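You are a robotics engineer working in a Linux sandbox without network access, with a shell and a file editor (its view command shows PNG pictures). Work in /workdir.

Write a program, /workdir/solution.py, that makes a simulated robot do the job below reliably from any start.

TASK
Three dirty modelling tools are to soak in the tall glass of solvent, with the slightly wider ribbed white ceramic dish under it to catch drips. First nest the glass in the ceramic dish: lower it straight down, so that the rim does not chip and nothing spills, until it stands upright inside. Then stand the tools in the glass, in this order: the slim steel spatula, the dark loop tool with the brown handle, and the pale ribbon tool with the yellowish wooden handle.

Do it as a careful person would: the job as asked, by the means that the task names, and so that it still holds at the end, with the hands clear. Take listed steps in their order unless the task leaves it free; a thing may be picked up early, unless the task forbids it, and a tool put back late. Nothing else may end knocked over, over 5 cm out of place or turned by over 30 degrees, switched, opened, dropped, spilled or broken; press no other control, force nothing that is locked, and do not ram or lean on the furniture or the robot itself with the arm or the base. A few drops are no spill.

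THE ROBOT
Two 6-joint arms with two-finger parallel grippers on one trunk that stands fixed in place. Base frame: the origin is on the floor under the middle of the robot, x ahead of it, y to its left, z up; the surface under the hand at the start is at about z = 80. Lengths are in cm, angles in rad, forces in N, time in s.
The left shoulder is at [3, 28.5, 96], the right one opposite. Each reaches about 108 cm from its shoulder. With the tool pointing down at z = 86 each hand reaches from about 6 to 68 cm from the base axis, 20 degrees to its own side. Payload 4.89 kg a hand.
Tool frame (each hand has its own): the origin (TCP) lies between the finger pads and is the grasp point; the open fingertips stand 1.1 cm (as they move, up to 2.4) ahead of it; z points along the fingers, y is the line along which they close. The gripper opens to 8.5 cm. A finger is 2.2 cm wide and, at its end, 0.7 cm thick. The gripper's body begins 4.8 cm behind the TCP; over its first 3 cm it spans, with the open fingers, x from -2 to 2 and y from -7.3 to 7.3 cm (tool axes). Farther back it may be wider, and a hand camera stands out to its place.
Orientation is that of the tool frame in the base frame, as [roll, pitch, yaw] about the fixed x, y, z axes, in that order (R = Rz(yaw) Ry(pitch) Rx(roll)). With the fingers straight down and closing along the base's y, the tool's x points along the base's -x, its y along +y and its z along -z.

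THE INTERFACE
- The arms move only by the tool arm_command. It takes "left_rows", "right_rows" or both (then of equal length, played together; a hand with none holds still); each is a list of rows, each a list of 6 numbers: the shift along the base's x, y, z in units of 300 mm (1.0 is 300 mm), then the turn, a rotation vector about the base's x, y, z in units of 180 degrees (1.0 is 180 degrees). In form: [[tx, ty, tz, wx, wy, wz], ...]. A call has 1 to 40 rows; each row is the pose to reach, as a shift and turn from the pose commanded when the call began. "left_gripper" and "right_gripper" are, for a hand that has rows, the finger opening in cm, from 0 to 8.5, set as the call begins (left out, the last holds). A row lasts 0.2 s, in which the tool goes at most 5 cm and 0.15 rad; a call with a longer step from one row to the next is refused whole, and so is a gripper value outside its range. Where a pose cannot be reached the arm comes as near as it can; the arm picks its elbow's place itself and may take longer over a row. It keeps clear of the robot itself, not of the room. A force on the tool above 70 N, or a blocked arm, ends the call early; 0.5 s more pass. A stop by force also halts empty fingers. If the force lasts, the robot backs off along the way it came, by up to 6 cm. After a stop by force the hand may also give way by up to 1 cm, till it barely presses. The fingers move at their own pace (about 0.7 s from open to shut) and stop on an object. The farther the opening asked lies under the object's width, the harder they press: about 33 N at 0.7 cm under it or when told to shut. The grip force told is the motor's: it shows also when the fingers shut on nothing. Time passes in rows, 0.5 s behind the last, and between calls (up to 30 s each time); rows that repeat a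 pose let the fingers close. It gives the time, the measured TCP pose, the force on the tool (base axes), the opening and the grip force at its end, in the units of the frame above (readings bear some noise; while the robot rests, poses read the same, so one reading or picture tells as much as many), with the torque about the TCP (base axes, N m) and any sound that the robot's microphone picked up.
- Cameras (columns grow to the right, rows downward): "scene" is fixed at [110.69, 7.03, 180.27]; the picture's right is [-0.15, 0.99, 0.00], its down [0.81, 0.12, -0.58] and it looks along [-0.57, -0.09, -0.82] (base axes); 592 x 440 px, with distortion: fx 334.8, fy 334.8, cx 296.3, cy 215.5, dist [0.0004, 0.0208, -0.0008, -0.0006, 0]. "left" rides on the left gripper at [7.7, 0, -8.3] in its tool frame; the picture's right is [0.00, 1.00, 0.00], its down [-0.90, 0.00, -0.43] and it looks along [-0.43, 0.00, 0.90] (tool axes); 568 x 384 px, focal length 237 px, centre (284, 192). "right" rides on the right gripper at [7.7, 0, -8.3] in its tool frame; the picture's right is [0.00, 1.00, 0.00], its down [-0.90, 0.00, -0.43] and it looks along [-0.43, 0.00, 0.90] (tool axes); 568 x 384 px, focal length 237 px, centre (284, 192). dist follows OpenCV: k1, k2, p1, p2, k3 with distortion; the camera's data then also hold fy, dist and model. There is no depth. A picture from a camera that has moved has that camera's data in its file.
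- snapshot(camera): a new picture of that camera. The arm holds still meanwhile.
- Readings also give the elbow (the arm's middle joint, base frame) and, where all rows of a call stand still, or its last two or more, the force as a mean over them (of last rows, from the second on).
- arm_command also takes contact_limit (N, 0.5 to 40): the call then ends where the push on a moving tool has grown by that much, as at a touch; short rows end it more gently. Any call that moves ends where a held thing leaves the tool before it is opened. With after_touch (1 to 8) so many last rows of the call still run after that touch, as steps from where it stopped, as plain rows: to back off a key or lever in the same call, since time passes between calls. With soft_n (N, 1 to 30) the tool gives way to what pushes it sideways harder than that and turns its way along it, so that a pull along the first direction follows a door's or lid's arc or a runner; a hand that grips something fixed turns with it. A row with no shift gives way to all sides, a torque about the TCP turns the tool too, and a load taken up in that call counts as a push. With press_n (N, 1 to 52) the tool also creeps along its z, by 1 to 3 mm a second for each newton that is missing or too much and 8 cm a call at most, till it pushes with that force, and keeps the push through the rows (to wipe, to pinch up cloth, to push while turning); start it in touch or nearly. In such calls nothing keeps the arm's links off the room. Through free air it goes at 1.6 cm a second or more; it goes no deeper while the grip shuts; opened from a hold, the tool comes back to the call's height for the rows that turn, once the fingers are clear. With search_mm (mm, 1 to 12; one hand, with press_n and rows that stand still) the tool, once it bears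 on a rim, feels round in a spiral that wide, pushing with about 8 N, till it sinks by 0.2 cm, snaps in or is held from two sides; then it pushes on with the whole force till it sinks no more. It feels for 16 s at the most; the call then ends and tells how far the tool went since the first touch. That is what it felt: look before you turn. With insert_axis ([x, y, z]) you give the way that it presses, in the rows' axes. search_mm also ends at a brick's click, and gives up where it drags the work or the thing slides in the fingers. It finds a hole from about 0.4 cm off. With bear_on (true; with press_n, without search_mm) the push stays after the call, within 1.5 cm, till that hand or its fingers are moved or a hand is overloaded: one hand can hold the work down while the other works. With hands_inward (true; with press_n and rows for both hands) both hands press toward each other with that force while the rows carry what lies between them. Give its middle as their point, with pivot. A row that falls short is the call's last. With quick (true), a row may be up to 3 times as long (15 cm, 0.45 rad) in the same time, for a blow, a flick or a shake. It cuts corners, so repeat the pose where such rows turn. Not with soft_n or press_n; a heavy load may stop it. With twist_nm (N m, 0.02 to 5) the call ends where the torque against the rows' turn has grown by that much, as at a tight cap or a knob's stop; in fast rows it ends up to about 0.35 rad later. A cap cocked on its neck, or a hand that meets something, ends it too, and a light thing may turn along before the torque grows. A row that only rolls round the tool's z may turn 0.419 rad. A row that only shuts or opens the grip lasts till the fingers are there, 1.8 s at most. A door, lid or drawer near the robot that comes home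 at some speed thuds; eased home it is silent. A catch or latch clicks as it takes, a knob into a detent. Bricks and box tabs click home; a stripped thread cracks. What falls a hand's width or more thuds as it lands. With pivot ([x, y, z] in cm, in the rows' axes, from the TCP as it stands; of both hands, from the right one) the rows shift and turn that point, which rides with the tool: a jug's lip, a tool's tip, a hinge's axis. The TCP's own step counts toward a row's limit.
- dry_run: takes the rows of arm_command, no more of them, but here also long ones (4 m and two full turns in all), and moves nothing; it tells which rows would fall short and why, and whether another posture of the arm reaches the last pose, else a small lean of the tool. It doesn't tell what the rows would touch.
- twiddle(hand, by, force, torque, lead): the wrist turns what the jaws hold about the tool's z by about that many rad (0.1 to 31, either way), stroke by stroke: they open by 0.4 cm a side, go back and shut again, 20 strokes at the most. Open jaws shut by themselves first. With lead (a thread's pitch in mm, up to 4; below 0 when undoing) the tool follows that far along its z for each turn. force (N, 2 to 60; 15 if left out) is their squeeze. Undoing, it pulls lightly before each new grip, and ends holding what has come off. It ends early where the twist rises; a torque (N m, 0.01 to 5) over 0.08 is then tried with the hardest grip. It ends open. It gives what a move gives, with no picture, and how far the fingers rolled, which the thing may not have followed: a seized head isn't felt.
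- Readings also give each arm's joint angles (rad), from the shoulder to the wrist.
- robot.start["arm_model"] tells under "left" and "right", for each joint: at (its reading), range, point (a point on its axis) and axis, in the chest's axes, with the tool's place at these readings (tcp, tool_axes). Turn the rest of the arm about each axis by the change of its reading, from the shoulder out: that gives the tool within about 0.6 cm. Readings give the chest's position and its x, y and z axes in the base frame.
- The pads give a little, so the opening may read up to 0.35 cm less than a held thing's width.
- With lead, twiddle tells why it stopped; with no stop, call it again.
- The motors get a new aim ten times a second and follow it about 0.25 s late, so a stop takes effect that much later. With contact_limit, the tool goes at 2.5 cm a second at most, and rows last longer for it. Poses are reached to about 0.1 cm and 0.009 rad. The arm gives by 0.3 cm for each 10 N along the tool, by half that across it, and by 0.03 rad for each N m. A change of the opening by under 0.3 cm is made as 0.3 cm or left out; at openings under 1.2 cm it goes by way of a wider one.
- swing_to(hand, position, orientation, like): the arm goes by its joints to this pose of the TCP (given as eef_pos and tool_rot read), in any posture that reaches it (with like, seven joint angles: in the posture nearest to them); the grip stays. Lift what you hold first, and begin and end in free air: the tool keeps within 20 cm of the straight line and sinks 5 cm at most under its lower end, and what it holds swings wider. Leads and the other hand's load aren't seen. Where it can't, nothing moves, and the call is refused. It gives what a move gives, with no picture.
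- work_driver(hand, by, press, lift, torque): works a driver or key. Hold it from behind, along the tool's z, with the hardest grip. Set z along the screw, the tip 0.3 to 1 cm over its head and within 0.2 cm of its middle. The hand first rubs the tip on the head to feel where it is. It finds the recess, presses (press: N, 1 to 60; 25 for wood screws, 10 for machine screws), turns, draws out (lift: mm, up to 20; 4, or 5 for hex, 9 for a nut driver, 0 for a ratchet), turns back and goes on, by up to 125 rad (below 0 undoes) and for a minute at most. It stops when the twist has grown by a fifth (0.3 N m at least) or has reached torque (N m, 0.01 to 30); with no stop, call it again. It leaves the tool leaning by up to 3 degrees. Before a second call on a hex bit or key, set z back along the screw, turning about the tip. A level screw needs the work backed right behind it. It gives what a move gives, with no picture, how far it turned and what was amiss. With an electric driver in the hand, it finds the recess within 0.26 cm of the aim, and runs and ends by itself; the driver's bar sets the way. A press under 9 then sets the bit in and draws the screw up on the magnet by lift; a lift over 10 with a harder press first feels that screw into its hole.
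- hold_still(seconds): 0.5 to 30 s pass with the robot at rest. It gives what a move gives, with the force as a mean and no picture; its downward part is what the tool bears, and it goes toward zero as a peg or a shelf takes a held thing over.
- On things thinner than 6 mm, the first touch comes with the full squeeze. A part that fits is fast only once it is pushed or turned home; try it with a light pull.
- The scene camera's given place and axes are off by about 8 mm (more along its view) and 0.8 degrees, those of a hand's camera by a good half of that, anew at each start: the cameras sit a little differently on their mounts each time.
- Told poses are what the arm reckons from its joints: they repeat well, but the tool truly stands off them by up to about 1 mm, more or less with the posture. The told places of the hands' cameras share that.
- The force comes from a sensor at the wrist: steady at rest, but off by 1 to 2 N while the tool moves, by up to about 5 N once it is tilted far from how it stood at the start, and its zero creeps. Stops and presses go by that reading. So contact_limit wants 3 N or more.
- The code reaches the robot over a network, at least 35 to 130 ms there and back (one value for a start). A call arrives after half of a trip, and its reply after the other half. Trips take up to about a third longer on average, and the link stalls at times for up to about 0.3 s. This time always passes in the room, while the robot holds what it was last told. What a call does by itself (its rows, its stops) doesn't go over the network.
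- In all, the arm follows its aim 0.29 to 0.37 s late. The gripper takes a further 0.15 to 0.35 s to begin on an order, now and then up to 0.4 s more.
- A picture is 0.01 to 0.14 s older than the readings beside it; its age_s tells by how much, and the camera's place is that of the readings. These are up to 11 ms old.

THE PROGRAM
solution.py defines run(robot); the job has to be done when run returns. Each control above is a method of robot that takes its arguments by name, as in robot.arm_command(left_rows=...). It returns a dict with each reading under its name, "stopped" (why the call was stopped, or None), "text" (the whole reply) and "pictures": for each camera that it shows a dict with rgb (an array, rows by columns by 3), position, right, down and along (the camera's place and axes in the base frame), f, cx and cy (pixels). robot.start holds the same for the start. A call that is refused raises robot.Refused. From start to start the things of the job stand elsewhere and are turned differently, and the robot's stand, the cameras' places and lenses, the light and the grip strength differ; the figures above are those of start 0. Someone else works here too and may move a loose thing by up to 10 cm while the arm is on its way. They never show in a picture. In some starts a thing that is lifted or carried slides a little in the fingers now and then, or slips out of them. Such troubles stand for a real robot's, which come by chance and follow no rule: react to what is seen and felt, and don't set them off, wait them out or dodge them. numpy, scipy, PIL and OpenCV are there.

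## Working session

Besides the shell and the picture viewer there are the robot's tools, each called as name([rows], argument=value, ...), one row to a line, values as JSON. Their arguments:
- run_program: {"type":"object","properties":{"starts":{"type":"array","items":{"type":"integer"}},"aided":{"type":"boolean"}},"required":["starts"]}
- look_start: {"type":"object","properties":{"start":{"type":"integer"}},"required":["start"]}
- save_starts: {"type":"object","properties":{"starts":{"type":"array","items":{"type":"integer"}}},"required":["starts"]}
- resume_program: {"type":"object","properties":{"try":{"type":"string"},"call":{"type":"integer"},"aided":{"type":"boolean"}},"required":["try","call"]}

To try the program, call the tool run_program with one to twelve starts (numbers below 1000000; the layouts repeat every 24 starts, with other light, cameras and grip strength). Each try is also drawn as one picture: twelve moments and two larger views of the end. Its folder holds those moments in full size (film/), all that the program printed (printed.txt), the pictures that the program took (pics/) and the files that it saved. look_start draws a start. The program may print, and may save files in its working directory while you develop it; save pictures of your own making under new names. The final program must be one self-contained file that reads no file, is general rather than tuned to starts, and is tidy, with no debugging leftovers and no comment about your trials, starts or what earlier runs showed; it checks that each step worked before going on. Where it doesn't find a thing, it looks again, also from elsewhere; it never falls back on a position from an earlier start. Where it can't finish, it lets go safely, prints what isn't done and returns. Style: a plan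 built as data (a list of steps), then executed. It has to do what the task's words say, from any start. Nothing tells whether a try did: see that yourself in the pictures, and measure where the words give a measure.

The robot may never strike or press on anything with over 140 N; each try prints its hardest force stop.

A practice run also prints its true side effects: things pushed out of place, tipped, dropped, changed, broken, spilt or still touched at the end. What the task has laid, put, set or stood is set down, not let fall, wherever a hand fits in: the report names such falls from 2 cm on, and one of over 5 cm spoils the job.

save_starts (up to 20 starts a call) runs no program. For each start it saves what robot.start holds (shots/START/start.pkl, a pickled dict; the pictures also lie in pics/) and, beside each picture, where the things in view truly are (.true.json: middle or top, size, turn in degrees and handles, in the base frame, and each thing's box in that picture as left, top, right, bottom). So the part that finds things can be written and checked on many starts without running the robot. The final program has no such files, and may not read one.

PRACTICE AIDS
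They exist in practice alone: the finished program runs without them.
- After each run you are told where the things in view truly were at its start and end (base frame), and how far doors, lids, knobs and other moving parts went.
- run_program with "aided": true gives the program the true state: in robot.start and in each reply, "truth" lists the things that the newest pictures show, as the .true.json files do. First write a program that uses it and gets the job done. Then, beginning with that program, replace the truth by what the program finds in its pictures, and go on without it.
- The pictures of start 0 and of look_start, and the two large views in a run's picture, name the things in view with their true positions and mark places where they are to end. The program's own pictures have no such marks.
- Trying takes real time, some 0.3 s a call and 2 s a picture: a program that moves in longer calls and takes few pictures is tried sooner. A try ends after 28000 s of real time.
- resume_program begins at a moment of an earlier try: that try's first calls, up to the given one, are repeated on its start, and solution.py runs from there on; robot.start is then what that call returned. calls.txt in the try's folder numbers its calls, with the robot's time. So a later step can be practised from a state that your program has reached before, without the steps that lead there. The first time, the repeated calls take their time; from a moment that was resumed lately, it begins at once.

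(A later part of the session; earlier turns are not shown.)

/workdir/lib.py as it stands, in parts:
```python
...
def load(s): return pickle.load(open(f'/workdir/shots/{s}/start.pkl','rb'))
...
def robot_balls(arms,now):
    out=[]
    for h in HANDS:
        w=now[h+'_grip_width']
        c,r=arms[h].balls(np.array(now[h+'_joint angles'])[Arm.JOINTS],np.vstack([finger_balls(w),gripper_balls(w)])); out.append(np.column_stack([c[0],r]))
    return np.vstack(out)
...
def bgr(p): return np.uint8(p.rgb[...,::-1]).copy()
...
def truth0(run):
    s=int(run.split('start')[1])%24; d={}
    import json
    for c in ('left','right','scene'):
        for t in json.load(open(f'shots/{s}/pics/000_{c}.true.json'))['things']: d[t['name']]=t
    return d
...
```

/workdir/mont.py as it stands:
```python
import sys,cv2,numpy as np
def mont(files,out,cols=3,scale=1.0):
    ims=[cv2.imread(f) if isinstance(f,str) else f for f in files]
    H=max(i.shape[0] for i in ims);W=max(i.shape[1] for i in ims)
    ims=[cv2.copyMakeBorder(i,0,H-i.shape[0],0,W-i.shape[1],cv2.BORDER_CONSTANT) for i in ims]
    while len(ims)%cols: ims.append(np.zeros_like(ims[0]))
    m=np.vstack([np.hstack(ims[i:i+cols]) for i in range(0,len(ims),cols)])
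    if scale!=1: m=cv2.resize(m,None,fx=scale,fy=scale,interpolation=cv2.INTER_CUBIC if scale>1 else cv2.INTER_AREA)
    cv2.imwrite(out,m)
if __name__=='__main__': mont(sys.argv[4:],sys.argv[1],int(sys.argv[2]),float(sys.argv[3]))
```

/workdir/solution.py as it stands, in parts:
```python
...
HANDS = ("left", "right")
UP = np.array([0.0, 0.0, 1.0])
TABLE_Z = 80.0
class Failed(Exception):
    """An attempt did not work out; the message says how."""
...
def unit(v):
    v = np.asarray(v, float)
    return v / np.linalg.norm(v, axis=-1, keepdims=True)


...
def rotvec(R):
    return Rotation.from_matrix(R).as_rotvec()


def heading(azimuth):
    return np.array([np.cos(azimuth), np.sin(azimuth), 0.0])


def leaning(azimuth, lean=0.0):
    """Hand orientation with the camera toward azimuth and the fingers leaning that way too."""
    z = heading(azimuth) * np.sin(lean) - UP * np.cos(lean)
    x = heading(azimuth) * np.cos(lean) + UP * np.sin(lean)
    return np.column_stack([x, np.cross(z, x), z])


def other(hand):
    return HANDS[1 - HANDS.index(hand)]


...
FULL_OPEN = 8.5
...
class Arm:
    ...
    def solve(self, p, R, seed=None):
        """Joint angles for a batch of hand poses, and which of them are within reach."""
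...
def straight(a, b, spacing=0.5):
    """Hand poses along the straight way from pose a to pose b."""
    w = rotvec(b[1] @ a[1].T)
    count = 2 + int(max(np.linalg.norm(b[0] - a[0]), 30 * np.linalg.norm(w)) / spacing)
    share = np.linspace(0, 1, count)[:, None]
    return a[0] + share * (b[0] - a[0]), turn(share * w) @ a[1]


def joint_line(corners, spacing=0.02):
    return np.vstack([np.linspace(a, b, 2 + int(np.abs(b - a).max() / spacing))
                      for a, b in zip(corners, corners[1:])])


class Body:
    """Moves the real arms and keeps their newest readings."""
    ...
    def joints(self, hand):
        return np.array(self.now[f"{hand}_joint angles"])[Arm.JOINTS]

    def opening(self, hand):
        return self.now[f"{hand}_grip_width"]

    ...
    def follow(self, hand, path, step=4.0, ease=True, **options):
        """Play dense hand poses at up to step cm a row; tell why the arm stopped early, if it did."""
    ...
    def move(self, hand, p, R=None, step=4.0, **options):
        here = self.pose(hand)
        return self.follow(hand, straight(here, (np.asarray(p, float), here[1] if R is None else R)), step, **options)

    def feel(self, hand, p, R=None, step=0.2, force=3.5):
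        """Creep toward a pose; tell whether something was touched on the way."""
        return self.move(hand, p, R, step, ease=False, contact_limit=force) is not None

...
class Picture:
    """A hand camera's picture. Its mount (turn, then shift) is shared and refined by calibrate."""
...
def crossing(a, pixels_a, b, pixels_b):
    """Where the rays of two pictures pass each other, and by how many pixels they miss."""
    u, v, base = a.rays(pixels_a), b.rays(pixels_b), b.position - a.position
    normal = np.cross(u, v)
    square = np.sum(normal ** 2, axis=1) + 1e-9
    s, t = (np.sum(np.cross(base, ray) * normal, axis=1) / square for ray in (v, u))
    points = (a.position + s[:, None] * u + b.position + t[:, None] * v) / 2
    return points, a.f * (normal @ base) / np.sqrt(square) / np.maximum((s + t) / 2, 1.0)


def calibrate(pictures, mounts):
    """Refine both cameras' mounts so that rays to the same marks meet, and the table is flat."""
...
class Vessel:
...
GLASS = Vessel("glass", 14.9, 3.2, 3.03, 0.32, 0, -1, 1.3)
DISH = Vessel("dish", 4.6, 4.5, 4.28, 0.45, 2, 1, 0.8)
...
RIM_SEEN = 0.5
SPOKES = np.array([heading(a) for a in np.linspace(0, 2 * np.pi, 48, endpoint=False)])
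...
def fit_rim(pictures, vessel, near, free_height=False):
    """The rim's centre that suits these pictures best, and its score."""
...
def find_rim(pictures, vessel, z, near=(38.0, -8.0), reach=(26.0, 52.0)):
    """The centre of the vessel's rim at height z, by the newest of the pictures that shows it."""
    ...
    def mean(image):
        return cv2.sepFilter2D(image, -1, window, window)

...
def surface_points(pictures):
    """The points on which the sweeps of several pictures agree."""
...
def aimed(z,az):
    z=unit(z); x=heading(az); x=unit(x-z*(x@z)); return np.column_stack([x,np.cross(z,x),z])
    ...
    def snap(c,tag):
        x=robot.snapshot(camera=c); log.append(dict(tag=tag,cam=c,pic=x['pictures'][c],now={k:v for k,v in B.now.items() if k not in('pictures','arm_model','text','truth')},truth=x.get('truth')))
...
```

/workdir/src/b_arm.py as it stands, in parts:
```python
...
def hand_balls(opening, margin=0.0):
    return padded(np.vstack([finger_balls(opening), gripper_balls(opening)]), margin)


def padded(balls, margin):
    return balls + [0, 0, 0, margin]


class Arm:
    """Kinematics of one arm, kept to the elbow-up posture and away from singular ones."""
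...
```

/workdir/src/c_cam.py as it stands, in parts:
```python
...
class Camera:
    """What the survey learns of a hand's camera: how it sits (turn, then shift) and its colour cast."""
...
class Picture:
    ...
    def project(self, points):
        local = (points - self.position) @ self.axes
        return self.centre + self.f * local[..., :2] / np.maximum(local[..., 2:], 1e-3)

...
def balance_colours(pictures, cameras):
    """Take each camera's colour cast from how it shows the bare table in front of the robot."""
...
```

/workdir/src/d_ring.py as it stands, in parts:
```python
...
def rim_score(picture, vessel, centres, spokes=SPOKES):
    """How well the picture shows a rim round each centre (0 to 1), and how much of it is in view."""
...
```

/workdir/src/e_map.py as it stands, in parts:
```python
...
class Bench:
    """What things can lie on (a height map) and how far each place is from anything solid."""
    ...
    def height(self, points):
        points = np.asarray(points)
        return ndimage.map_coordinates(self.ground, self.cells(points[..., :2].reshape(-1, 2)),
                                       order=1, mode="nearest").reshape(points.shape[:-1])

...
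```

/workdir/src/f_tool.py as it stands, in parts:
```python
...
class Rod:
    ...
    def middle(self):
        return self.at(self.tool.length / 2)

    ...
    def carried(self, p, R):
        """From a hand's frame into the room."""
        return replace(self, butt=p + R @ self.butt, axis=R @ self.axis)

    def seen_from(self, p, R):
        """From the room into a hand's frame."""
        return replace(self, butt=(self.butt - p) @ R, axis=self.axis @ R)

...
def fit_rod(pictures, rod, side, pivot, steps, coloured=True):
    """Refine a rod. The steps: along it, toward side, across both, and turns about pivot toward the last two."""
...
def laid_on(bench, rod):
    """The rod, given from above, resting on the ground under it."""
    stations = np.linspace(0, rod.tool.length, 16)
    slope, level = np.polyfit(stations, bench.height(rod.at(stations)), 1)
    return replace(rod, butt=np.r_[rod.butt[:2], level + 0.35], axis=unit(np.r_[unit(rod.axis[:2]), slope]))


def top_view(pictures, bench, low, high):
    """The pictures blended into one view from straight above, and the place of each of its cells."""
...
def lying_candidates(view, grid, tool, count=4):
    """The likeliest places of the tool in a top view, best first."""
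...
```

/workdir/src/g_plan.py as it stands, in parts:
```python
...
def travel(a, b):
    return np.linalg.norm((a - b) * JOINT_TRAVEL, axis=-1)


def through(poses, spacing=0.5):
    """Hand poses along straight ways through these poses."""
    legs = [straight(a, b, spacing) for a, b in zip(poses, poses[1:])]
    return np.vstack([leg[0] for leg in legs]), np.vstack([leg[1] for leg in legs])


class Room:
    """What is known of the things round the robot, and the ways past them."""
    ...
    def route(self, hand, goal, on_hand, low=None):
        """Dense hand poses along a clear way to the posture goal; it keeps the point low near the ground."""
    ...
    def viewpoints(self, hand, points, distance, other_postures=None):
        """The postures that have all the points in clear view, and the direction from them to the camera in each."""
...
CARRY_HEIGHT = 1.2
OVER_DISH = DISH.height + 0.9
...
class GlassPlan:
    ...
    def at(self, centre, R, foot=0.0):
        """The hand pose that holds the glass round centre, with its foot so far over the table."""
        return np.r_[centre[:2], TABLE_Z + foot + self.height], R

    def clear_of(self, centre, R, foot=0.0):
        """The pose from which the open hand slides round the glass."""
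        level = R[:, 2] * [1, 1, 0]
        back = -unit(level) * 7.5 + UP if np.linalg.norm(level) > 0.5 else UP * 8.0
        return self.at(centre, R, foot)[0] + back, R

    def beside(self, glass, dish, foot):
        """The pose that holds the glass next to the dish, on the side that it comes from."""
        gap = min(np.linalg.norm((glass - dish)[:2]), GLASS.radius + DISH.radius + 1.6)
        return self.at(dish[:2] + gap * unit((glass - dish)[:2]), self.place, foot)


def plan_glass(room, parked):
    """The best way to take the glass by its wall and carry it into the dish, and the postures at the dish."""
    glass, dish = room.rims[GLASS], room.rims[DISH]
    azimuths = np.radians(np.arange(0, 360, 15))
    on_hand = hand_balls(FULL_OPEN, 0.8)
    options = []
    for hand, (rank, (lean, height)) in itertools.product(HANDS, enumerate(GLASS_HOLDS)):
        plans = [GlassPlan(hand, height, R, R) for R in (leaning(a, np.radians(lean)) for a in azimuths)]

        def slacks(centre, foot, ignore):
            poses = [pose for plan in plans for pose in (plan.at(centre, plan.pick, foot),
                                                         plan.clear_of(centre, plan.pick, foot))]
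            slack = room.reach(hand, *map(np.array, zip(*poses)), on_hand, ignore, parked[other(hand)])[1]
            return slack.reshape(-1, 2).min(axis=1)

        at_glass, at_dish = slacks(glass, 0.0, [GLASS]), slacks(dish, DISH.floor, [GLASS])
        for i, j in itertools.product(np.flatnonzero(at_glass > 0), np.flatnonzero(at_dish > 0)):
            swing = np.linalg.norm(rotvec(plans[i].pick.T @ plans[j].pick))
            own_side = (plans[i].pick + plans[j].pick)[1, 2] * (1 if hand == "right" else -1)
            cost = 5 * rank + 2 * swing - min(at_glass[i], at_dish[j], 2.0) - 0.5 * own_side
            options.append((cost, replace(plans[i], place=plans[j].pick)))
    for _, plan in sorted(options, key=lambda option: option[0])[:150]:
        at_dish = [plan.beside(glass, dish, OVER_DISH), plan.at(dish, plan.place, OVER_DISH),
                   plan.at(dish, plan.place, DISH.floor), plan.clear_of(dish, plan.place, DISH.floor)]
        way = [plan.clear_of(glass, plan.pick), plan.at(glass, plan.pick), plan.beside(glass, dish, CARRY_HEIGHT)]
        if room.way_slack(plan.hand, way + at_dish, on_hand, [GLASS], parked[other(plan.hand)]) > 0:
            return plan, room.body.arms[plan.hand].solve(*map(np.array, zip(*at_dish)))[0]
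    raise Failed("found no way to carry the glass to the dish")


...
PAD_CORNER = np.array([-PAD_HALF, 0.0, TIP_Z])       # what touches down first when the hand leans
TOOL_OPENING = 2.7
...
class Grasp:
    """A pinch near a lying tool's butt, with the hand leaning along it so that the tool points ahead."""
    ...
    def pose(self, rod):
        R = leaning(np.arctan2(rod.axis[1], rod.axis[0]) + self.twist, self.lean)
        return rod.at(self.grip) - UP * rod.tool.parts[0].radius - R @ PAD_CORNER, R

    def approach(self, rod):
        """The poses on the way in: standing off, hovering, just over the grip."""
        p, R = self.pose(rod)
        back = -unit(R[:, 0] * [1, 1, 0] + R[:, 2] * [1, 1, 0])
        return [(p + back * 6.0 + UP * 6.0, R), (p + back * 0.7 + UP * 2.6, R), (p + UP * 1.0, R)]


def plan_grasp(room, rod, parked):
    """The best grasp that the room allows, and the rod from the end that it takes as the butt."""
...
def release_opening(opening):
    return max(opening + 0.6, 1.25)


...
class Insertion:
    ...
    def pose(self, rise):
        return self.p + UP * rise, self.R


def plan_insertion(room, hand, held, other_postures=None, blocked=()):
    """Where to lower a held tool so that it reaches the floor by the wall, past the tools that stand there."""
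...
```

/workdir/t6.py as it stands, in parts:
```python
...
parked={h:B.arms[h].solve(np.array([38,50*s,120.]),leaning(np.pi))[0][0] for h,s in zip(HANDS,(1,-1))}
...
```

```bash
cd /workdir; python - <<'E'
s=open('src/g_plan.py').read()
s=s.replace('''def through(poses''','''def strain(q):
    """A cost for a nearly straight wrist or a tightly folded elbow."""
    return 6 * np.maximum(0.65 - np.sin(q[..., 4]), 0) + 6 * np.maximum(q[..., 2] - 2.4, 0)


def through(poses''')
a=s.index('        def slacks(centre'); b=s.index('    for _, plan in sorted(options')
s=s[:a]+'''        def costs(centre, foot):
            poses = [pose for plan in plans for pose in (plan.at(centre, plan.pick, foot),
                                                         plan.clear_of(centre, plan.pick, foot))]
            q, slack = room.reach(hand, *map(np.array, zip(*poses)), on_hand, [GLASS], parked[other(hand)])
            return np.where(slack > 0, strain(q) - 0.5 * np.minimum(slack, 2), np.inf).reshape(-1, 2).max(axis=1), q[::2]

        (at_glass, q_glass), (at_dish, q_dish) = costs(glass, 0.0), costs(dish, DISH.floor)
        for i, j in itertools.product(np.flatnonzero(at_glass < np.inf), np.flatnonzero(at_dish < np.inf)):
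            swing = np.linalg.norm(rotvec(plans[i].pick.T @ plans[j].pick))
            cost = 5 * rank + 1.5 * swing + at_glass[i] + at_dish[j] + travel(q_glass[i], q_dish[j]) / 40
            options.append((cost, replace(plans[i], place=plans[j].pick)))
'''+s[b:]
open('src/g_plan.py','w').write(s)
E
python t6.py | head -24
cat > src/h_job.py <<'E'


# ---------------------------------------------------------------- the job

# Passes of a hand over the bench: from, to, pictures, the camera's side (degrees), the fingers' slant in x and y.
SURVEY = {
    "right": (((66, -10, 125), (54, -10, 125), 3, 50, (0.9, 0.5)),
              ((82, -22, 125), (58, -22, 125), 4, 70, (0.6, 1.0)),
              ((66, -42, 119), (56, -42, 119), 2, 125, (0.25, -0.1)),
              ((40, -28, 118), (32, -42, 118), 2, 180, (0, 0)),
              ((33, -20, 118), (40, -6, 118), 2, 180, (0, 0))),
    "left": (((32, 40, 118), (40, 28, 118), 2, 180, (0, 0)),
             ((33, 18, 118), (40, 6, 118), 2, 180, (0, 0)),
             ((58, 4, 124), (58, 22, 124), 3, -50, (0.9, -0.3)),
             ((70, 24, 122), (84, 24, 122), 3, -60, (0.55, -0.6)),
             ((88, 32, 125), (66, 32, 125), 4, -75, (0.4, -1.0)),
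             ((66, 44, 119), (52, 44, 119), 3, 235, (0.25, 0.1)))}
PARKING = {"left": (38.0, 50.0, 120.0), "right": (38.0, -50.0, 120.0)}
TOOL_SURE, TOOL_LIKELY = 0.52, 0.38
GLASS_WIDTHS = (5.7, 6.7)


def ring(centre, radius):
    return centre + radius * SPOKES[::12]


class Job:
    """The steps of the job, and what they learn along the way."""

    def __init__(self, robot):
        self.robot, self.body = robot, Body(robot)
        self.room = Room(self.body)
        self.cameras = {hand: Camera() for hand in HANDS}
        self.parked = {hand: self.body.arms[hand].solve(np.array(PARKING[hand]), leaning(np.pi))[0][0] for hand in HANDS}
        self.overview = None      # the bench from above, and the places of its cells
        self.last_seen = {}       # tool: about where it lay when last seen, or where it was lost

    # ---- moving and looking

    def check(self, stopped):
        if stopped:
            raise Failed(stopped)

    def go(self, hand, goal, load=None):
        """Take a hand to a posture by a clear way; a load (a rod in the hand's frame) is kept low."""
        on_hand = hand_balls(self.body.opening(hand), 2.0)
        if self.room.bench is None:
            path = self.body.arms[hand].poses(joint_line([self.body.joints(hand), goal]))
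        elif load is None:
            path = self.room.route(hand, goal, on_hand)
        else:
            path = self.room.route(hand, goal, np.vstack([on_hand, padded(load.balls(), 2.2)]), load.middle)
        self.check(self.body.follow(hand, path, 4.0 if load is None else 2.5))

    def go_to_pose(self, hand, pose, load=None):
        q, reached = self.body.arms[hand].solve(*pose)
        if not reached[0]:
            raise Failed(f"the {hand} arm cannot reach {np.round(pose[0])}")
        self.go(hand, q[0], load)

    def park(self, hand):
        if travel(self.body.joints(hand), self.parked[hand]) > 2:
            self.go(hand, self.parked[hand])
        if self.body.opening(hand) < FULL_OPEN - 0.5:
            self.body.grip(hand, FULL_OPEN)

    def look(self, hand):
        balls = [np.column_stack([centres[0], radii]) for centres, radii in (
            self.body.arms[h].balls(self.body.joints(h), hand_balls(self.body.opening(h))) for h in HANDS)]
        return Picture(self.cameras[hand], self.robot.snapshot(camera=hand)["pictures"][hand], np.vstack(balls))

    def best_view(self, hand, points, distances, dislike, other_postures):
        """The cost and posture of the best view of the points; dislike rates the directions toward the camera."""
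        views = [(np.inf, None)]
        for distance in distances:
            q, directions = self.room.viewpoints(hand, points, distance, other_postures)
            costs = dislike(directions) + strain(q) / 3 + travel(q, self.body.joints(hand)) / 120 + distance / 8
            views += zip(costs, q)
        return min(views, key=lambda view: view[0])

    def watch(self, hand, points, distances, dislike, other_postures):
        """Bring a hand's camera to where it sees the points while the other arm goes through these postures."""
        postures = np.vstack([other_postures, self.body.joints(other(hand))])
        _, posture = self.best_view(hand, points, distances, dislike, postures)
        if posture is None:
            raise Failed(f"the {hand} camera finds no clear view")
        self.go(hand, posture)

    def photograph(self, points, distances, earlier=()):
        """A picture of the points, from high up and from another side than the earlier ones, by either hand."""
        taken = [unit(picture.position - np.mean(points, axis=0)) for picture in earlier]

        def dislike(directions):
            return 3 * (1 - directions[:, 2]) + sum(6 * np.maximum(0.6 - np.linalg.norm(directions - d, axis=1), 0)
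                                                    for d in taken)

        views = {hand: self.best_view(hand, points, distances, dislike, self.parked[other(hand)]) for hand in HANDS}
        hand = min(HANDS, key=lambda h: views[h][0])
        if views[hand][1] is None:
            raise Failed(f"no camera can get a view of {np.round(np.mean(points, axis=0))}")
        self.park(other(hand))
        if self.body.opening(hand) < FULL_OPEN - 0.5:
            self.park(hand)
        self.go(hand, views[hand][1])
        return self.look(hand)

    # ---- surveying

    def survey_pictures(self):
        pictures, shift = [], self.room.random.uniform(-1.5, 1.5, 3) * [1, 1, 0]
        self.park("left")
        for hand, passes in SURVEY.items():
            for first, last, count, side, slant in passes:
                for p in np.linspace(first, last, count) + shift:
                    self.go_to_pose(hand, (p, aimed([*slant, -1], heading(np.radians(side)))))
                    pictures.append(self.look(hand))
            self.park(hand)
        return pictures

    def survey(self):
        """Calibrate the cameras, find the glass and the dish, and map the bench."""
        pictures = self.survey_pictures()
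        calibrate(pictures, list(self.cameras.values()))
        balance_colours(pictures, list(self.cameras.values()))
        for vessel in GLASS, DISH:
            rim = find_rim(pictures, vessel, TABLE_Z + vessel.height)
            if rim is None:
                raise Failed(f"the {vessel.name} is nowhere to be seen")
            self.room.rims[vessel] = rim
        self.room.bench = Bench(surface_points(pictures), self.room.rims.values())
        self.overview = top_view(pictures, self.room.bench, *WORK_AREA)

    # ---- the glass and the dish

    def update_rim(self, vessel, pictures, reach=13.0):
        """Find the vessel near where it was, and tell how far from there it is."""
        known = self.room.rims[vessel]
        rim = find_rim(pictures, vessel, known[2], known, (reach, reach))
        if rim is None:
            raise Failed(f"the {vessel.name} is not where it was")
        self.room.rims[vessel] = rim
        return np.linalg.norm(rim - known)

    def locate(self, vessel):
        """Look for a vessel from one side after another, in ever wider bounds."""
        pictures = []
        for reach in 13.0, 20.0, 35.0, 50.0:
            known = self.room.rims[vessel]
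            pictures.append(self.photograph(ring(known, 5), (24 + reach / 2,), pictures))
            rim = find_rim(pictures, vessel, known[2], known, (reach, reach))
            if rim is not None:
                self.room.rims[vessel] = rim
                return
        raise Failed(f"the {vessel.name} is nowhere to be seen")

    def nest_glass(self):
        rims = self.room.rims
        self.locate(DISH)
        self.locate(GLASS)
        plan, postures = plan_glass(self.room, self.parked)
        hand, watcher = plan.hand, other(plan.hand)
        self.park(hand)
        side = plan.place[:, 1]
        self.watch(watcher, np.vstack([ring(rims[DISH], 6), ring(rims[DISH] + UP * 15, 3.5)]), (30, 36),
                   lambda d: 4 * np.abs(d[:, 2] - 0.8) - np.abs(d @ side),
                   np.vstack([postures, self.body.arms[hand].solve(*plan.at(rims[GLASS], plan.pick))[0]]))
        self.take_glass(plan)
        try:
            self.carry_glass(plan)
        finally:
            self.set_down_glass(plan)
        self.check_nested([self.look(hand), self.look(watcher)])

    def take_glass(self, plan):
        hand, rims = plan.hand, self.room.rims
        self.go_to_pose(hand, plan.clear_of(rims[GLASS], plan.pick))
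        if self.update_rim(GLASS, [self.look(hand)]) > 2:
            raise Failed("the glass has been moved")
        start = plan.clear_of(rims[GLASS], plan.pick)
        try:
            self.check(self.body.move(hand, *start, step=1.0))
            if self.update_rim(GLASS, [self.look(hand)]) > 0.8:
                raise Failed("the glass has been moved")
            if self.body.feel(hand, *plan.at(rims[GLASS], plan.pick), step=0.45):
                raise Failed("the hand met something on its way round the glass")
            if not GLASS_WIDTHS[0] < self.body.grip(hand, 5.2) < GLASS_WIDTHS[1]:
                raise Failed("the fingers did not close on the glass")
        except Failed:
            self.body.grip(hand, FULL_OPEN)
            self.body.move(hand, *start, step=1.5)
            raise

    def carry_glass(self, plan):
        """Bring the held glass low over the table to the dish, then over its rim until it hangs over the middle."""
        hand, watcher, rims = plan.hand, other(plan.hand), self.room.rims
        if self.update_rim(DISH, [self.look(watcher)]) > 2:
            raise Failed("the dish has been moved")
        glass, dish = rims[GLASS], rims[DISH]
        way = [self.body.pose(hand), plan.at(glass, plan.pick, CARRY_HEIGHT), plan.beside(glass, dish, CARRY_HEIGHT)]
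        self.check(self.body.follow(hand, through(way), 1.2))
        if self.update_rim(DISH, [self.look(watcher)]) > 1:
            raise Failed("the dish has been moved")
        rim = self.held_rim(plan)
        way = [self.body.pose(hand), plan.beside(glass, dish, OVER_DISH + GLASS.height - plan.height - rim[2])]
        way.append((np.r_[rims[DISH][:2] - rim[:2], way[1][0][2]], plan.place))
        self.check(self.body.follow(hand, through(way), 1.0))
        if self.update_rim(DISH, [self.look(watcher)]) > 1:
            raise Failed("the dish has been moved")
        offset = (rims[DISH] - self.body.pose(hand)[0] - self.held_rim(plan)) * [1, 1, 0]
        self.check(self.body.move(hand, self.body.pose(hand)[0] + offset, step=0.3))

    def held_rim(self, plan):
        """Where the held glass's rim is, from the hand."""
        p = self.body.pose(plan.hand)[0]
        pictures = [self.look(hand) for hand in HANDS]
        fits = [fit_rim(pictures, GLASS, p + UP * (GLASS.height - plan.height - slid), True) for slid in (0, 1, 2)]
        rim, score = max(fits, key=lambda fit: fit[1])
        if score < 0.6 * RIM_SEEN or np.linalg.norm((rim - p)[:2]) > 1.0:
            raise Failed("the glass does not hang upright in the hand")
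        return rim - p

    def set_down_glass(self, plan):
        """Lower the glass straight down until it stands, let go and draw the hand back."""
        hand = plan.hand
        p, R = self.body.pose(hand)
        if self.body.opening(hand) > GLASS_WIDTHS[0]:
            self.body.feel(hand, plan.at(p, R, -0.5)[0], step=0.2)
        self.body.grip(hand, FULL_OPEN)
        p = self.body.pose(hand)[0]
        in_dish = np.linalg.norm((p - self.room.rims[DISH])[:2]) < DISH.radius
        self.room.rims[GLASS] = np.r_[p[:2], TABLE_Z + GLASS.height + DISH.floor * in_dish]
        self.body.move(hand, *plan.clear_of(p, R, p[2] - TABLE_Z - plan.height), step=1.0)

    def check_nested(self, pictures):
        rims = self.room.rims
        self.update_rim(DISH, pictures)
        self.update_rim(GLASS, pictures)
        rim, _ = fit_rim(pictures, GLASS, rims[GLASS], True)
        if np.linalg.norm((rim - rims[DISH])[:2]) > 1.3 or abs(rim[2] - TABLE_Z - DISH.floor - GLASS.height) > 0.7:
            raise Failed("the glass does not stand upright in the dish")

    # ---- finding a tool

    def search(self, tool, pictures, centre, reach, count):
        view = top_view(pictures, self.room.bench, centre[:2] - reach, centre[:2] + reach)
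        return [laid_on(self.room.bench, rod) for rod in lying_candidates(*view, tool, count)]

    def examine(self, guess):
        """Look closely at a likely place from two sides, and fit the tool to what is there."""
        points = guess.at(np.array([0, 0.5, 1]) * guess.tool.length) + UP * 0.5
        pictures = []
        for _ in range(2):
            pictures.append(self.photograph(points, (21, 26, 32), pictures))
        rods = [guess, *self.search(guess.tool, pictures, guess.middle, 13.0, 2)]
        fits = [fit_rod(pictures, rod, np.cross(UP, rod.axis), rod.tool.length / 2, (0.25, 0.15, 0.2, 0.025, 0.035))
                for rod in rods]
        return max(fits, key=lambda rod: rod.score)

    def guesses(self, tool):
        """Likely places of a tool: round where it was last, else by the survey, then by a new survey."""
        bench = self.room.bench
        if tool not in self.last_seen:
            rods = [laid_on(bench, rod) for rod in lying_candidates(*self.overview, tool, 5)]
            self.last_seen[tool] = rods[0].middle
            yield from rods
        centre = np.r_[self.last_seen[tool][:2], bench.height(self.last_seen[tool]) + 1]
        pictures = []
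        for _ in range(3):
            pictures.append(self.photograph(ring(centre, 4), (34, 42), pictures))
        yield from self.search(tool, pictures, centre, 24.0, 3)
        self.overview = top_view(self.survey_pictures(), bench, *WORK_AREA)
        yield from (laid_on(bench, rod) for rod in lying_candidates(*self.overview, tool, 6))

    def find_tool(self, tool):
        rods = []
        for guess in self.guesses(tool):
            try:
                rods.append(self.examine(guess))
            except Failed:
                continue
            if rods[-1].score > TOOL_SURE:
                break
        best = max(rods, key=lambda rod: rod.score, default=None)
        if best is None or best.score < TOOL_LIKELY:
            raise Failed(f"the {tool.name} is nowhere to be seen")
        self.last_seen[tool] = best.middle
        return best

    # ---- standing a tool in the glass

    def stand_tool(self, tool):
        grasp, rod = plan_grasp(self.room, self.find_tool(tool), self.parked)
        hand, watcher = grasp.hand, other(grasp.hand)
        self.park(watcher)
        held = self.pick_up(grasp, rod)
        try:
            rod = self.insert(hand, held)
        except Failed:
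            self.last_seen[tool] = held.carried(*self.body.pose(hand)).middle
            if self.holds(hand, tool):
                self.lay_down(hand, held)
            raise
        self.check_standing(rod, [self.look(hand), self.look(watcher)])

    def holds(self, hand, tool):
        return tool.widths[0] < self.body.opening(hand) < tool.widths[1]

    def pick_up(self, grasp, rod):
        """Close in on a lying tool, looking again at each stage; give the tool as the hand then holds it."""
        hand, tool = grasp.hand, rod.tool
        self.go_to_pose(hand, grasp.approach(rod)[0])
        self.body.grip(hand, TOOL_OPENING + 6 * abs(grasp.twist))
        try:
            for stage in 1, 2:
                rod = fit_rod([self.look(hand)], rod, np.cross(UP, rod.axis), grasp.grip, (0.15, 0.15, 0, 0.02, 0))
                if rod.score < 0.8 * TOOL_LIKELY:
                    raise Failed(f"the {tool.name} is no longer where it was")
                self.check(self.body.move(hand, *grasp.approach(rod)[stage], step=1.5))
            self.body.feel(hand, grasp.pose(rod)[0] - UP * 0.9, step=0.12)
            self.body.grip(hand, 0.0)
            if not self.holds(hand, tool):
                raise Failed(f"the fingers did not close on the {tool.name}")
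            held = self.as_gripped(grasp, rod)
            p, R = self.body.pose(hand)
            self.check(self.body.follow(hand, through([(p, R), (p + UP * 2, R), grasp.approach(rod)[0]]), 1.2))
        except Failed:
            self.body.grip(hand, TOOL_OPENING)
            self.body.follow(hand, through([self.body.pose(hand), *grasp.approach(rod)[1::-1]]), 1.5)
            raise
        return held

    def as_gripped(self, grasp, rod):
        """The rod in the hand's frame, drawn into the plane midway between the fingers."""
        held = rod.seen_from(*self.body.pose(grasp.hand))
        axis = unit(held.axis * [1, 0, 1])
        return replace(held, butt=held.at(grasp.grip) * [1, 0, 1] - grasp.grip * axis, axis=axis)

    def measure_held(self, hand, held, pictures):
        """The held tool as the pictures show it, in case it has slid or turned in the fingers."""
        p, R = self.body.pose(hand)
        grip = (PAD_CORNER - held.butt) @ held.axis
        rod = fit_rod(pictures, held.carried(p, R), R[:, 1], grip, (0.5, 0, 0, 0.02, 0.12), coloured=False)
        rod = fit_rod(pictures, rod, R[:, 1], grip, (0.15, 0.05, 0.1, 0.01, 0.02), coloured=False)
        return rod.seen_from(p, R)

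    def insert(self, hand, held):
        """Carry the held tool over the glass, lower it until it stands on the floor, and let it go."""
        watcher, room, tool = other(hand), self.room, held.tool
        plan = plan_insertion(room, hand, held, self.parked[watcher])
        postures = self.body.arms[hand].solve(plan.p + np.outer([0, plan.hover], UP), [plan.R] * 2)[0]
        rim, side = room.rims[GLASS], plan.R[:, 1]
        self.watch(watcher, np.vstack([ring(rim, 3), rim - UP * 12, rim + UP * 13]), (25, 30, 36),
                   lambda d: 3 * np.abs(d[:, 2] - 0.55) - 2 * np.abs(d @ side), postures)
        self.go_to_pose(hand, plan.pose(plan.hover), held)
        blocked = []
        for _ in range(4):
            pictures = [self.look(hand), self.look(watcher)]
            if not self.holds(hand, tool):
                raise Failed(f"the {tool.name} has slipped out of the hand")
            held = self.measure_held(hand, held, pictures)
            self.update_rim(GLASS, pictures)
            plan = plan_insertion(room, hand, held, None, blocked)
            self.shift_over_glass(hand, plan)
            lowest = max(plan.least, -1.2)
            if not self.body.feel(hand, *plan.pose(max(lowest, 0) + 1.5), step=0.45):
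                self.body.feel(hand, *plan.pose(lowest), step=0.12)
            rod = held.carried(*self.body.pose(hand))
            if not self.holds(hand, tool) or self.body.pose(hand)[0][2] - plan.p[2] < max(lowest + 0.5, 1.7):
                self.body.grip(hand, release_opening(self.body.opening(hand)))
                self.check(self.body.move(hand, *plan.pose(plan.hover - 4), step=1.0))
                return rod
            blocked.append(rod.tip)
            self.check(self.body.move(hand, *plan.pose(plan.hover), step=1.0))
        raise Failed(f"the {tool.name} does not go down into the glass")

    def shift_over_glass(self, hand, plan):
        here, there = self.body.pose(hand), plan.pose(plan.hover)
        self.check(self.body.follow(hand, straight(here, there), 1.5))

    def check_standing(self, rod, pictures):
        """Find the released tool in the glass, and keep its place for the tools that follow."""
        rod = replace(rod, butt=rod.butt - UP * (rod.tip[2] - self.room.rims[GLASS][2] + GLASS.height - GLASS.floor))
        rod = fit_rod(pictures, rod, heading(0), rod.tool.length, (0, 0.4, 0.4, 0.06, 0.06), coloured=False)
        self.room.standing[rod.tool] = rod

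    def lay_down(self, hand, held):
        raise NotImplementedError

    # ---- finishing

    def withdraw(self):
        for hand in HANDS:
            self.park(hand)


WORK_AREA = (20.0, -50.0), (116.0, 60.0)

PLAN = [
    ("survey the bench", Job.survey, (), 2),
    ("nest the glass in the dish", Job.nest_glass, (), 5),
    ("stand the steel spatula in the glass", Job.stand_tool, (SPATULA,), 6),
    ("stand the dark loop tool in the glass", Job.stand_tool, (LOOP_TOOL,), 6),
    ("stand the pale ribbon tool in the glass", Job.stand_tool, (RIBBON_TOOL,), 6),
    ("take the hands clear", Job.withdraw, (), 2),
]


def run(robot):
    job = Job(robot)
    for index, (aim, step, arguments, attempts) in enumerate(PLAN):
        for _ in range(attempts):
            try:
                step(job, *arguments)
                break
            except Failed as trouble:
                print(f"Trying to {aim}: {trouble}.")
        else:
            print("Not done: " + "; ".join(entry[0] for entry in PLAN[index:]) + ".")
            return
    print("Done: the glass stands in the dish with the three tools in it.")
E
cat > devwrap.py <<'E'


# ======== development wrapper (not part of the final program)
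import pickle, time, traceback, builtins
np.set_printoptions(precision=2, suppress=True, linewidth=200)
_out = open('log.txt', 'w'); _log = []; _state = dict(job=None, stack=[], truth={}, t0=time.time())
def note(*a):
    j = _state['job']; _out.write('%5.0f %4.0f ' % (j.body.now['t'] if j else 0, time.time() - _state['t0']) + ' '.join(map(str, a)) + '\n'); _out.flush()
def print(*a):
    builtins.print(*a); note('PRINT', *a)
def _fmt(v):
    if isinstance(v, Rod): return 'Rod(%s butt %s tip %s %.2f)' % (v.tool.name[:6], v.butt, v.tip, v.score)
    if isinstance(v, (Tool, Vessel)): return v.name
    if isinstance(v, Insertion): return 'Ins(az %d tilt %d least %.2f)' % (np.degrees(np.arctan2(v.R[1, 0], v.R[0, 0])), np.degrees(np.arccos(-v.R[2, 2])), v.least)
    if isinstance(v, Grasp): return 'Grasp(%s %.1f lean %d twist %d)' % (v.hand, v.grip, round(np.degrees(v.lean)), round(np.degrees(v.twist)))
    if isinstance(v, GlassPlan): return 'GP(%s %.1f az %d %d)' % (v.hand, v.height, *[np.degrees(np.arctan2(R[1, 0], R[0, 0])) for R in (v.pick, v.place)])
    if isinstance(v, (tuple, list)): return '(' + ', '.join(_fmt(x) for x in v) + ')'
    if isinstance(v, float): return '%.2f' % v
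    if isinstance(v, np.ndarray) and v.size > 6: return '[..]'
    return str(v)
def _trace(owner, name, show=True):
    f = owner[name] if isinstance(owner, dict) else getattr(owner, name)
    def g(*a, **k):
        _state['stack'].append(name)
        try:
            r = f(*a, **k)
            if show: note(' ' * len(_state['stack']), name, [x.name for x in a if isinstance(x, (Tool, Vessel))] or '', '->', _fmt(r), show(a) if callable(show) else '')
            return r
        finally: _state['stack'].pop()
    owner.__setitem__(name, g) if isinstance(owner, dict) else setattr(owner, name, g)
def _tr(name):
    t = _state['truth'].get(name); return 'TRUE %s yaw %s tilt %s z %s' % (t['centre'], t['yaw'], t['tilt'], t['foot_top_z']) if t else ''
for _n in ('plan_glass', 'plan_grasp', 'plan_insertion', 'fit_rod', 'lying_candidates'): _trace(globals(), _n, _n not in ('fit_rod',) or True)
for _n in ('survey_pictures', 'examine', 'find_tool', 'pick_up', 'insert', 'take_glass', 'carry_glass', 'locate', 'check_nested', 'search'):
    if hasattr(Job, _n): _trace(Job, _n, _n in ('examine', 'pick_up', 'insert'))
_trace(Job, 'held_rim'); _trace(Job, 'measure_held')
_trace(Job, 'update_rim', lambda a: (a[0].room.rims[a[1]], _tr('tall glass' if a[1] is GLASS else 'spirit dish')))
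_trace(Job, 'check_standing', lambda a: _tr(a[1].tool.name))
_trace(Body, 'feel', lambda a: (a[0].pose(a[1])[0] - a[2], a[0].now[a[1] + '_ft_force'], a[0].opening(a[1])))
_trace(Body, 'grip')
_command = Body.command
def _cmd(self, hand, rows, **o):
    r = _command(self, hand, rows, **o); _state['calls'] = _state.get('calls', 0) + 1
    if r and 'as was asked' not in r: note('STOP call', _state['calls'], hand, r, self.pose(hand)[0], self.opening(hand), self.now.get('sound'))
    return r
Body.command = _cmd
_init = Job.__init__
def _new(self, robot):
    _init(self, robot); _state['job'] = self; snap = robot.snapshot
    class R:
        def snapshot(_, camera):
            x = snap(camera=camera); _state['calls'] = _state.get('calls', 0) + 1
            d = dict(x['pictures'][camera]); d['rgb'] = cv2.imencode('.png', np.asarray(d['rgb']))[1]
            tag = 'survey' if 'survey_pictures' in _state['stack'] and self.room.bench is None else '/'.join(_state['stack'])
            _log.append(dict(tag=tag, cam=camera, pic=d, now={k: v for k, v in self.body.now.items() if k not in ('pictures', 'arm_model', 'text', 'truth')}, truth=x.get('truth')))
            if tag != 'survey': note('    pic', len(_log) - 1, 'call', _state['calls'], camera, tag, self.body.pose(camera)[0])
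            for t in x.get('truth') or []:
                o = _state['truth'].get(t['name'])
                if o and not t['name'].startswith(('clay cr', 'clay pe', 'clay co')) and np.linalg.norm(np.subtract(o['centre'], t['centre'])) > .25: note('      MOVED', t['name'], t['centre'], t.get('yaw'), t.get('tilt'), t.get('foot_top_z'))
                _state['truth'][t['name']] = t
            return x
    self.robot = R()
Job.__init__ = _new
_run = run
def run(robot):
    try: _run(robot)
    except Exception: note(traceback.format_exc()); raise
    finally:
        j = _state['job']; pickle.dump(_log, open('log.pkl', 'wb'))
        pickle.dump({h: c.mount for h, c in j.cameras.items()}, open('mounts.pkl', 'wb'))
        if j.room.bench: pickle.dump({k: (v.astype(np.float16) if k == 'free' else v) for k, v in j.room.bench.__dict__.items()}, open('bench.pkl', 'wb'))
E
cat > mk.sh <<'E'
cat src/*.py devwrap.py > solution.py
E
sh mk.sh; python -c "
import ast;ast.parse(open('solution.py').read())"; df -h /workdir | tail -1
```

```text
0 [25.8 -6.1] [38.   6.3] left 7.0 119 119 [ 0.71  0.83  1.26  0.88  1.88 -0.12] 0.3
1 [ 29.1 -20.2] [27.1 18.5] right 7.0 180 180 [0.76 0.91 1.1  0.91 0.86 0.32] 0.3
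2 [40.9 -9.6] [ 28.2 -19.2] right 7.0 -105 -105 [ 0.75  0.49  1.88  1.21  2.09 -0.21] 0.3
3 [ 27.4 -32.5] [26.4 11.7] right 7.0 165 165 [0.63 0.68 1.56 1.2  0.75 0.4 ] 0.3
4 [ 24.8 -22.3] [23.2  5.1] right 7.0 165 165 [0.57 0.55 1.79 1.27 0.8  0.36] 0.3
5 [ 30.9 -30.6] [31.8  2.5] right 7.0 165 165 [0.46 0.64 1.62 1.14 0.9  0.29] 0.3
6 [26.5 -5.3] [26.6  7. ] right 7.0 165 165 [0.57 0.62 1.66 1.21 0.8  0.36] 0.3
7 [ 31.1 -26. ] [33.5 -3.6] right 7.0 150 150 [0.27 0.51 1.86 1.28 0.84 0.34] 0.3
8 [ 25.5 -37. ] [26.   5.2] right 7.0 165 165 [0.55 0.59 1.72 1.22 0.82 0.34] 0.3
9 [ 40.1 -35.8] [34.6 -1.8] right 7.0 150 150 [0.3  0.54 1.8  1.27 0.81 0.35] 0.3
10 [ 41.8 -26.1] [28.7 16.6] right 7.0 165 165 [0.67 0.78 1.38 1.13 0.71 0.43] 0.3
11 [26.8 -8.7] [ 44.3 -10.1] right 7.0 -105 -105 [ 0.69  0.81  1.3   0.96  2.15 -0.24] 0.3
12 [44.9 -7.5] [30.5 24.2] right 7.0 -105 165 [0.74 0.93 1.09 1.04 0.66 0.49] 0.3
13 [ 36.3 -14.3] [35.4 10.3] right 7.0 150 150 [0.48 0.67 1.58 1.28 0.65 0.5 ] 0.3
14 [31.7 -3.1] [27.2 22.7] left 7.0 -150 -150 [-0.14  0.29  2.2   1.3   1.21  0.14] 0.3
15 [39.  -7.9] [39.7 19.6] left 7.0 -135 -135 [-0.14  0.44  1.97  1.27  0.97  0.25] 0.3
16 [ 40.4 -26.5] [35.4  3.2] right 7.0 150 150 [0.38 0.6  1.71 1.27 0.74 0.41] 0.3
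17 [ 43.1 -18.3] [24.  24.8] left 7.0 -105 -135 [-0.37  0.14  2.41  1.36  1.18  0.15] 0.3
18 [ 33.8 -11.7] [44.6  0.1] right 7.0 -90 -90 [ 0.86  0.94  1.06  0.87  2.24 -0.29] 0.3
19 [ 40.2 -33.3] [ 22.9 -17.1] right 7.0 180 180 [0.27 0.39 2.05 1.23 1.32 0.09] 0.3
20 [ 38.6 -15.2] [39.5 10.4] right 7.0 135 135 [0.41 0.62 1.72 1.56 0.51 0.72] 0.3
21 [ 41.1 -32.9] [30.2  3.1] right 7.0 180 180 [0.56 0.72 1.48 1.03 1.05 0.21] 0.3
22 [ 36.8 -40.1] [26.8  0.1] right 7.0 180 180 [0.55 0.63 1.63 1.1  1.06 0.2 ] 0.3
23 [28.5 -0.3] [30.5 29.6] left 7.0 -165 -165 [-0.15  0.39  2.05  1.22  1.47  0.04] 0.3
/dev/vda        252G  2.7G   79G   4% /
```

run_program(starts=[0,7], aided=true)

```text
start 0: the program ran to its end; ended at 282 s after 126 calls; force stops 0; side effects: none; picture: runs/012_start0/film.png
truly, at the start (base frame, cm): tall glass middle [25.8, -6.1, 87.5], turned 126.0 degrees; spirit dish middle [38.0, 6.3, 82.3], turned -149.0 degrees; steel spatula middle [59.5, -13.8, 85.8], turned -95.0 degrees; dark loop tool middle [92.4, 9.7, 86.8], turned -69.0 degrees; pale ribbon tool middle [93.6, 1.0, 86.4], turned -43.0 degrees; long-nosed pliers middle [64.3, 15.8, 87.1], turned -121.0 degrees; pliers arm middle [67.5, 16.7, 87.1], turned to 0.0 degrees (shut 0.0, open 32.0); clay nugget middle [66.2, -20.5, 86.0]; purple clay shaper middle [64.0, -13.6, 85.8], turned -107.0 degrees; bamboo board middle [73.8, 10.2, 86.0], turned -69.0 degrees; clay twist middle [73.5, -12.8, 87.2]; clay dog model middle [79.6, -4.3, 97.8], turned -67.0 degrees
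truly, at the end (base frame, cm): tall glass middle [25.8, -6.1, 87.5], turned 126.0 degrees; spirit dish middle [38.0, 6.3, 82.3], turned -149.0 degrees; steel spatula middle [59.5, -13.8, 85.8], turned -95.0 degrees; dark loop tool middle [92.4, 9.7, 86.8], turned -69.0 degrees; pale ribbon tool middle [93.6, 1.0, 86.4], turned -43.0 degrees; middle bench drawer middle [42.1, -5.0, 66.3], slid to 0.0 (shut 0.0, open 36.0); purple clay shaper middle [64.0, -13.6, 85.8], turned -107.0 degrees; clay nugget middle [66.2, -20.5, 86.0]; clay twist middle [73.5, -12.8, 87.2]
truly, parts that move: pliers arm turns from 0 (shut) to 32 (open) degrees: 0 at the start, 0 to 0 on the way, 0 at the end; bench cleaner bottle trigger turns from 0 (shut) to 20 (open) degrees: -0 at the start, -0 to -0 on the way, -0 at the end; calipers leg turns from -10 (shut) to 70 (open) degrees: 0 at the start, 0 to 0 on the way, 0 at the end; plywood turntable turns from 0 (shut) to 360 (open) degrees: 0 at the start, 0 to 0 on the way, 0 at the end; middle bench drawer slides from 0 (shut) to 360 (open) mm: 0 at the start, 0 to 0 on the way, 0 at the end
Trying to nest the glass in the dish: the glass is not where it was.
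Trying to nest the glass in the dish: the glass is not where it was.
Trying to nest the glass in the dish: the glass is not where it was.
Trying to nest the glass in the dish: the glass is not where it was.
Trying to nest the glass in the dish: the glass is not where it was.
Not done: nest the glass in the dish; stand the steel spatula in the glass; stand the dark loop tool in the glass; stand the pale ribbon tool in the glass; take the hands clear.

start 7: the program ran to its end; ended at 219 s after 111 calls; force stops 0; side effects: none; picture: runs/012_start7/film.png
truly, at the start (base frame, cm): tall glass middle [31.1, -26.0, 87.5], turned 30.0 degrees; spirit dish middle [33.5, -3.6, 82.3], turned 117.0 degrees; steel spatula middle [59.5, -8.8, 85.8], turned -95.0 degrees; dark loop tool middle [92.4, 14.8, 86.8], turned -69.0 degrees; pale ribbon tool middle [93.6, 6.0, 86.4], turned -43.0 degrees; calipers middle [54.1, -54.2, 80.4], turned -84.0 degrees; clay nugget middle [66.2, -15.5, 86.0]; calipers leg middle [50.0, -52.0, 80.4], turned to 0.0 degrees (shut -10.0, open 70.0); lid middle [92.0, -53.0, 103.5], turned -75.0 degrees
truly, at the end (base frame, cm): tall glass middle [31.1, -26.0, 87.5], turned 30.0 degrees; spirit dish middle [33.5, -3.6, 82.3], turned 117.0 degrees; steel spatula middle [59.5, -8.8, 85.8], turned -95.0 degrees; dark loop tool middle [92.4, 14.8, 86.8], turned -69.0 degrees; pale ribbon tool middle [93.6, 6.0, 86.4], turned -43.0 degrees; calipers leg middle [50.0, -52.0, 80.4], turned to 0.0 degrees (shut -10.0, open 70.0); calipers middle [54.1, -54.2, 80.4], turned -84.0 degrees; long-nosed pliers middle [64.3, 20.8, 87.1], turned -121.0 degrees; purple clay shaper middle [64.0, -8.6, 85.8], turned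 -107.0 degrees; pliers arm middle [67.5, 21.7, 87.1], turned to 0.0 degrees (shut 0.0, open 32.0); bamboo board middle [73.8, 15.2, 86.0], turned -69.0 degrees; art brush middle [61.5, -60.0, 80.5], turned -86.0 degrees; clay pellet middle [58.7, 48.3, 81.2]
truly, parts that move: calipers leg turns from -10 (shut) to 70 (open) degrees: 0 at the start, 0 to 0 on the way, 0 at the end; bench cleaner bottle trigger turns from 0 (shut) to 20 (open) degrees: -0 at the start, -0 to -0 on the way, -0 at the end; pliers arm turns from 0 (shut) to 32 (open) degrees: 0 at the start, 0 to 0 on the way, 0 at the end; plywood turntable turns from 0 (shut) to 360 (open) degrees: 0 at the start, 0 to 0 on the way, 0 at the end
Trying to nest the glass in the dish: the glass is not where it was.
Trying to nest the glass in the dish: the glass is not where it was.
Trying to nest the glass in the dish: the glass is not where it was.
Trying to nest the glass in the dish: the glass is not where it was.
Trying to nest the glass in the dish: the glass is not where it was.
Not done: nest the glass in the dish; stand the steel spatula in the glass; stand the dark loop tool in the glass; stand the pale ribbon tool in the glass; take the hands clear.
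```

```bash
cd /workdir; cat >> lib.py <<'E'
def getlog(run,which=None):
    """pictures of a devwrap run, and its bench"""
    L=pickle.load(open(run+'/log.pkl','rb')); st=load(0); arms={h:Arm(st,h) for h in HANDS}; cams={h:Camera() for h in HANDS}
    for h,m in pickle.load(open(run+'/mounts.pkl','rb')).items(): cams[h].mount[:]=m
    P=[]
    for e in L:
        d=dict(e['pic']); d['rgb']=cv2.imdecode(d['rgb'],cv2.IMREAD_UNCHANGED)
        p=Picture(cams[e['cam']],d,robot_balls(arms,e['now'])); p.hand=e['cam']; p.tag=e['tag']; p.truth={t['name']:t for t in e.get('truth') or []}; p.now=e['now']; P.append(p)
    balance_colours([p for p in P if p.tag=='survey'],list(cams.values()))
    b=Bench.__new__(Bench); b.__dict__=pickle.load(open(run+'/bench.pkl','rb')); b.free=b.free.astype(np.float32)
    return P,b
E
head -14 runs/012_start0/log.txt | cut -c1-200; cat > t6.py <<'E'
from lib import *
ims=[]
for run in 'runs/012_start0','runs/012_start7':
    P,b=getlog(run); g=np.r_[truth0(run)['tall glass']['centre'][:2],94.9]
    for p in P[30:33]:
        im=bgr(p); ims.append(im); print(p.tag,rim_score(p,GLASS,g),fit_rim([p],GLASS,g),fit_rim([p],GLASS,g,True))
        for x in p.project(g+3.03*SPOKES[::3]): cv2.circle(im,tuple(np.int32(x+.5)),0,(0,255,0))
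mont(ims,'v/a.png',3)
E
python t6.py
```

```text
  107  132     pic 30 call 65 left locate [ 40.08  14.16 104.75]
  110  135     pic 31 call 67 left locate [ 27.95   1.63 115.07]
  117  142     pic 32 call 70 right locate [ 30.03 -22.66 113.26]
  117  143   plan_glass  -> (GP(left 7.0 az 135 135), [..]) 
  134  159     pic 33 call 74 left take_glass [ 31.12 -11.37  87.99]
  134  159 PRINT Trying to nest the glass in the dish: the glass is not where it was.
  147  172     pic 34 call 78 left locate [ 44.03  -4.32 102.37]
  149  175     pic 35 call 80 left locate [ 31.48 -11.89 115.05]
  152  178     pic 36 call 82 left locate [ 18.18  -4.05 118.63]
  152  179   plan_glass  -> (GP(left 7.0 az 135 135), [..]) 
  171  195     pic 37 call 87 left take_glass [ 31.09 -11.43  88.01]
  171  196 PRINT Trying to nest the glass in the dish: the glass is not where it was.
  184  210     pic 38 call 91 left locate [ 44.09  -4.21 102.4 ]
  187  212     pic 39 call 93 left locate [ 31.41 -11.92 114.98]
locate (np.float64(0.0), np.float64(0.0)) (array([25.8, -6.1, 94.9]), 0.0) (array([25.8, -6.1, 94.9]), 0.0)
locate (np.float64(0.27471329768498737), np.float64(1.0)) (array([25.71, -6.17, 94.9 ]), 0.3271811604499817) (array([25.8 , -5.89, 95.84]), 0.5039244492848715)
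locate (np.float64(0.8331712086995443), np.float64(1.0)) (array([25.76, -6.1 , 94.9 ]), 0.8523351351420084) (array([25.78, -6.51, 95.62]), 0.971682627995809)
locate (np.float64(0.0), np.float64(0.0)) (array([ 31.1, -26. ,  94.9]), 0.0) (array([ 31.1, -26. ,  94.9]), 0.0)
locate (np.float64(0.6922070185343424), np.float64(1.0)) (array([ 31.01, -25.98,  94.9 ]), 0.7899185021718343) (array([ 31.04, -25.91,  95.62]), 0.878540833791097)
take_glass (np.float64(0.07357749124852622), np.float64(0.8541666666666666)) (array([ 30.71, -26.38,  94.9 ]), 0.2651762711374383) (array([ 30.71, -26.38,  94.9 ]), 0.2651762711374383)
```

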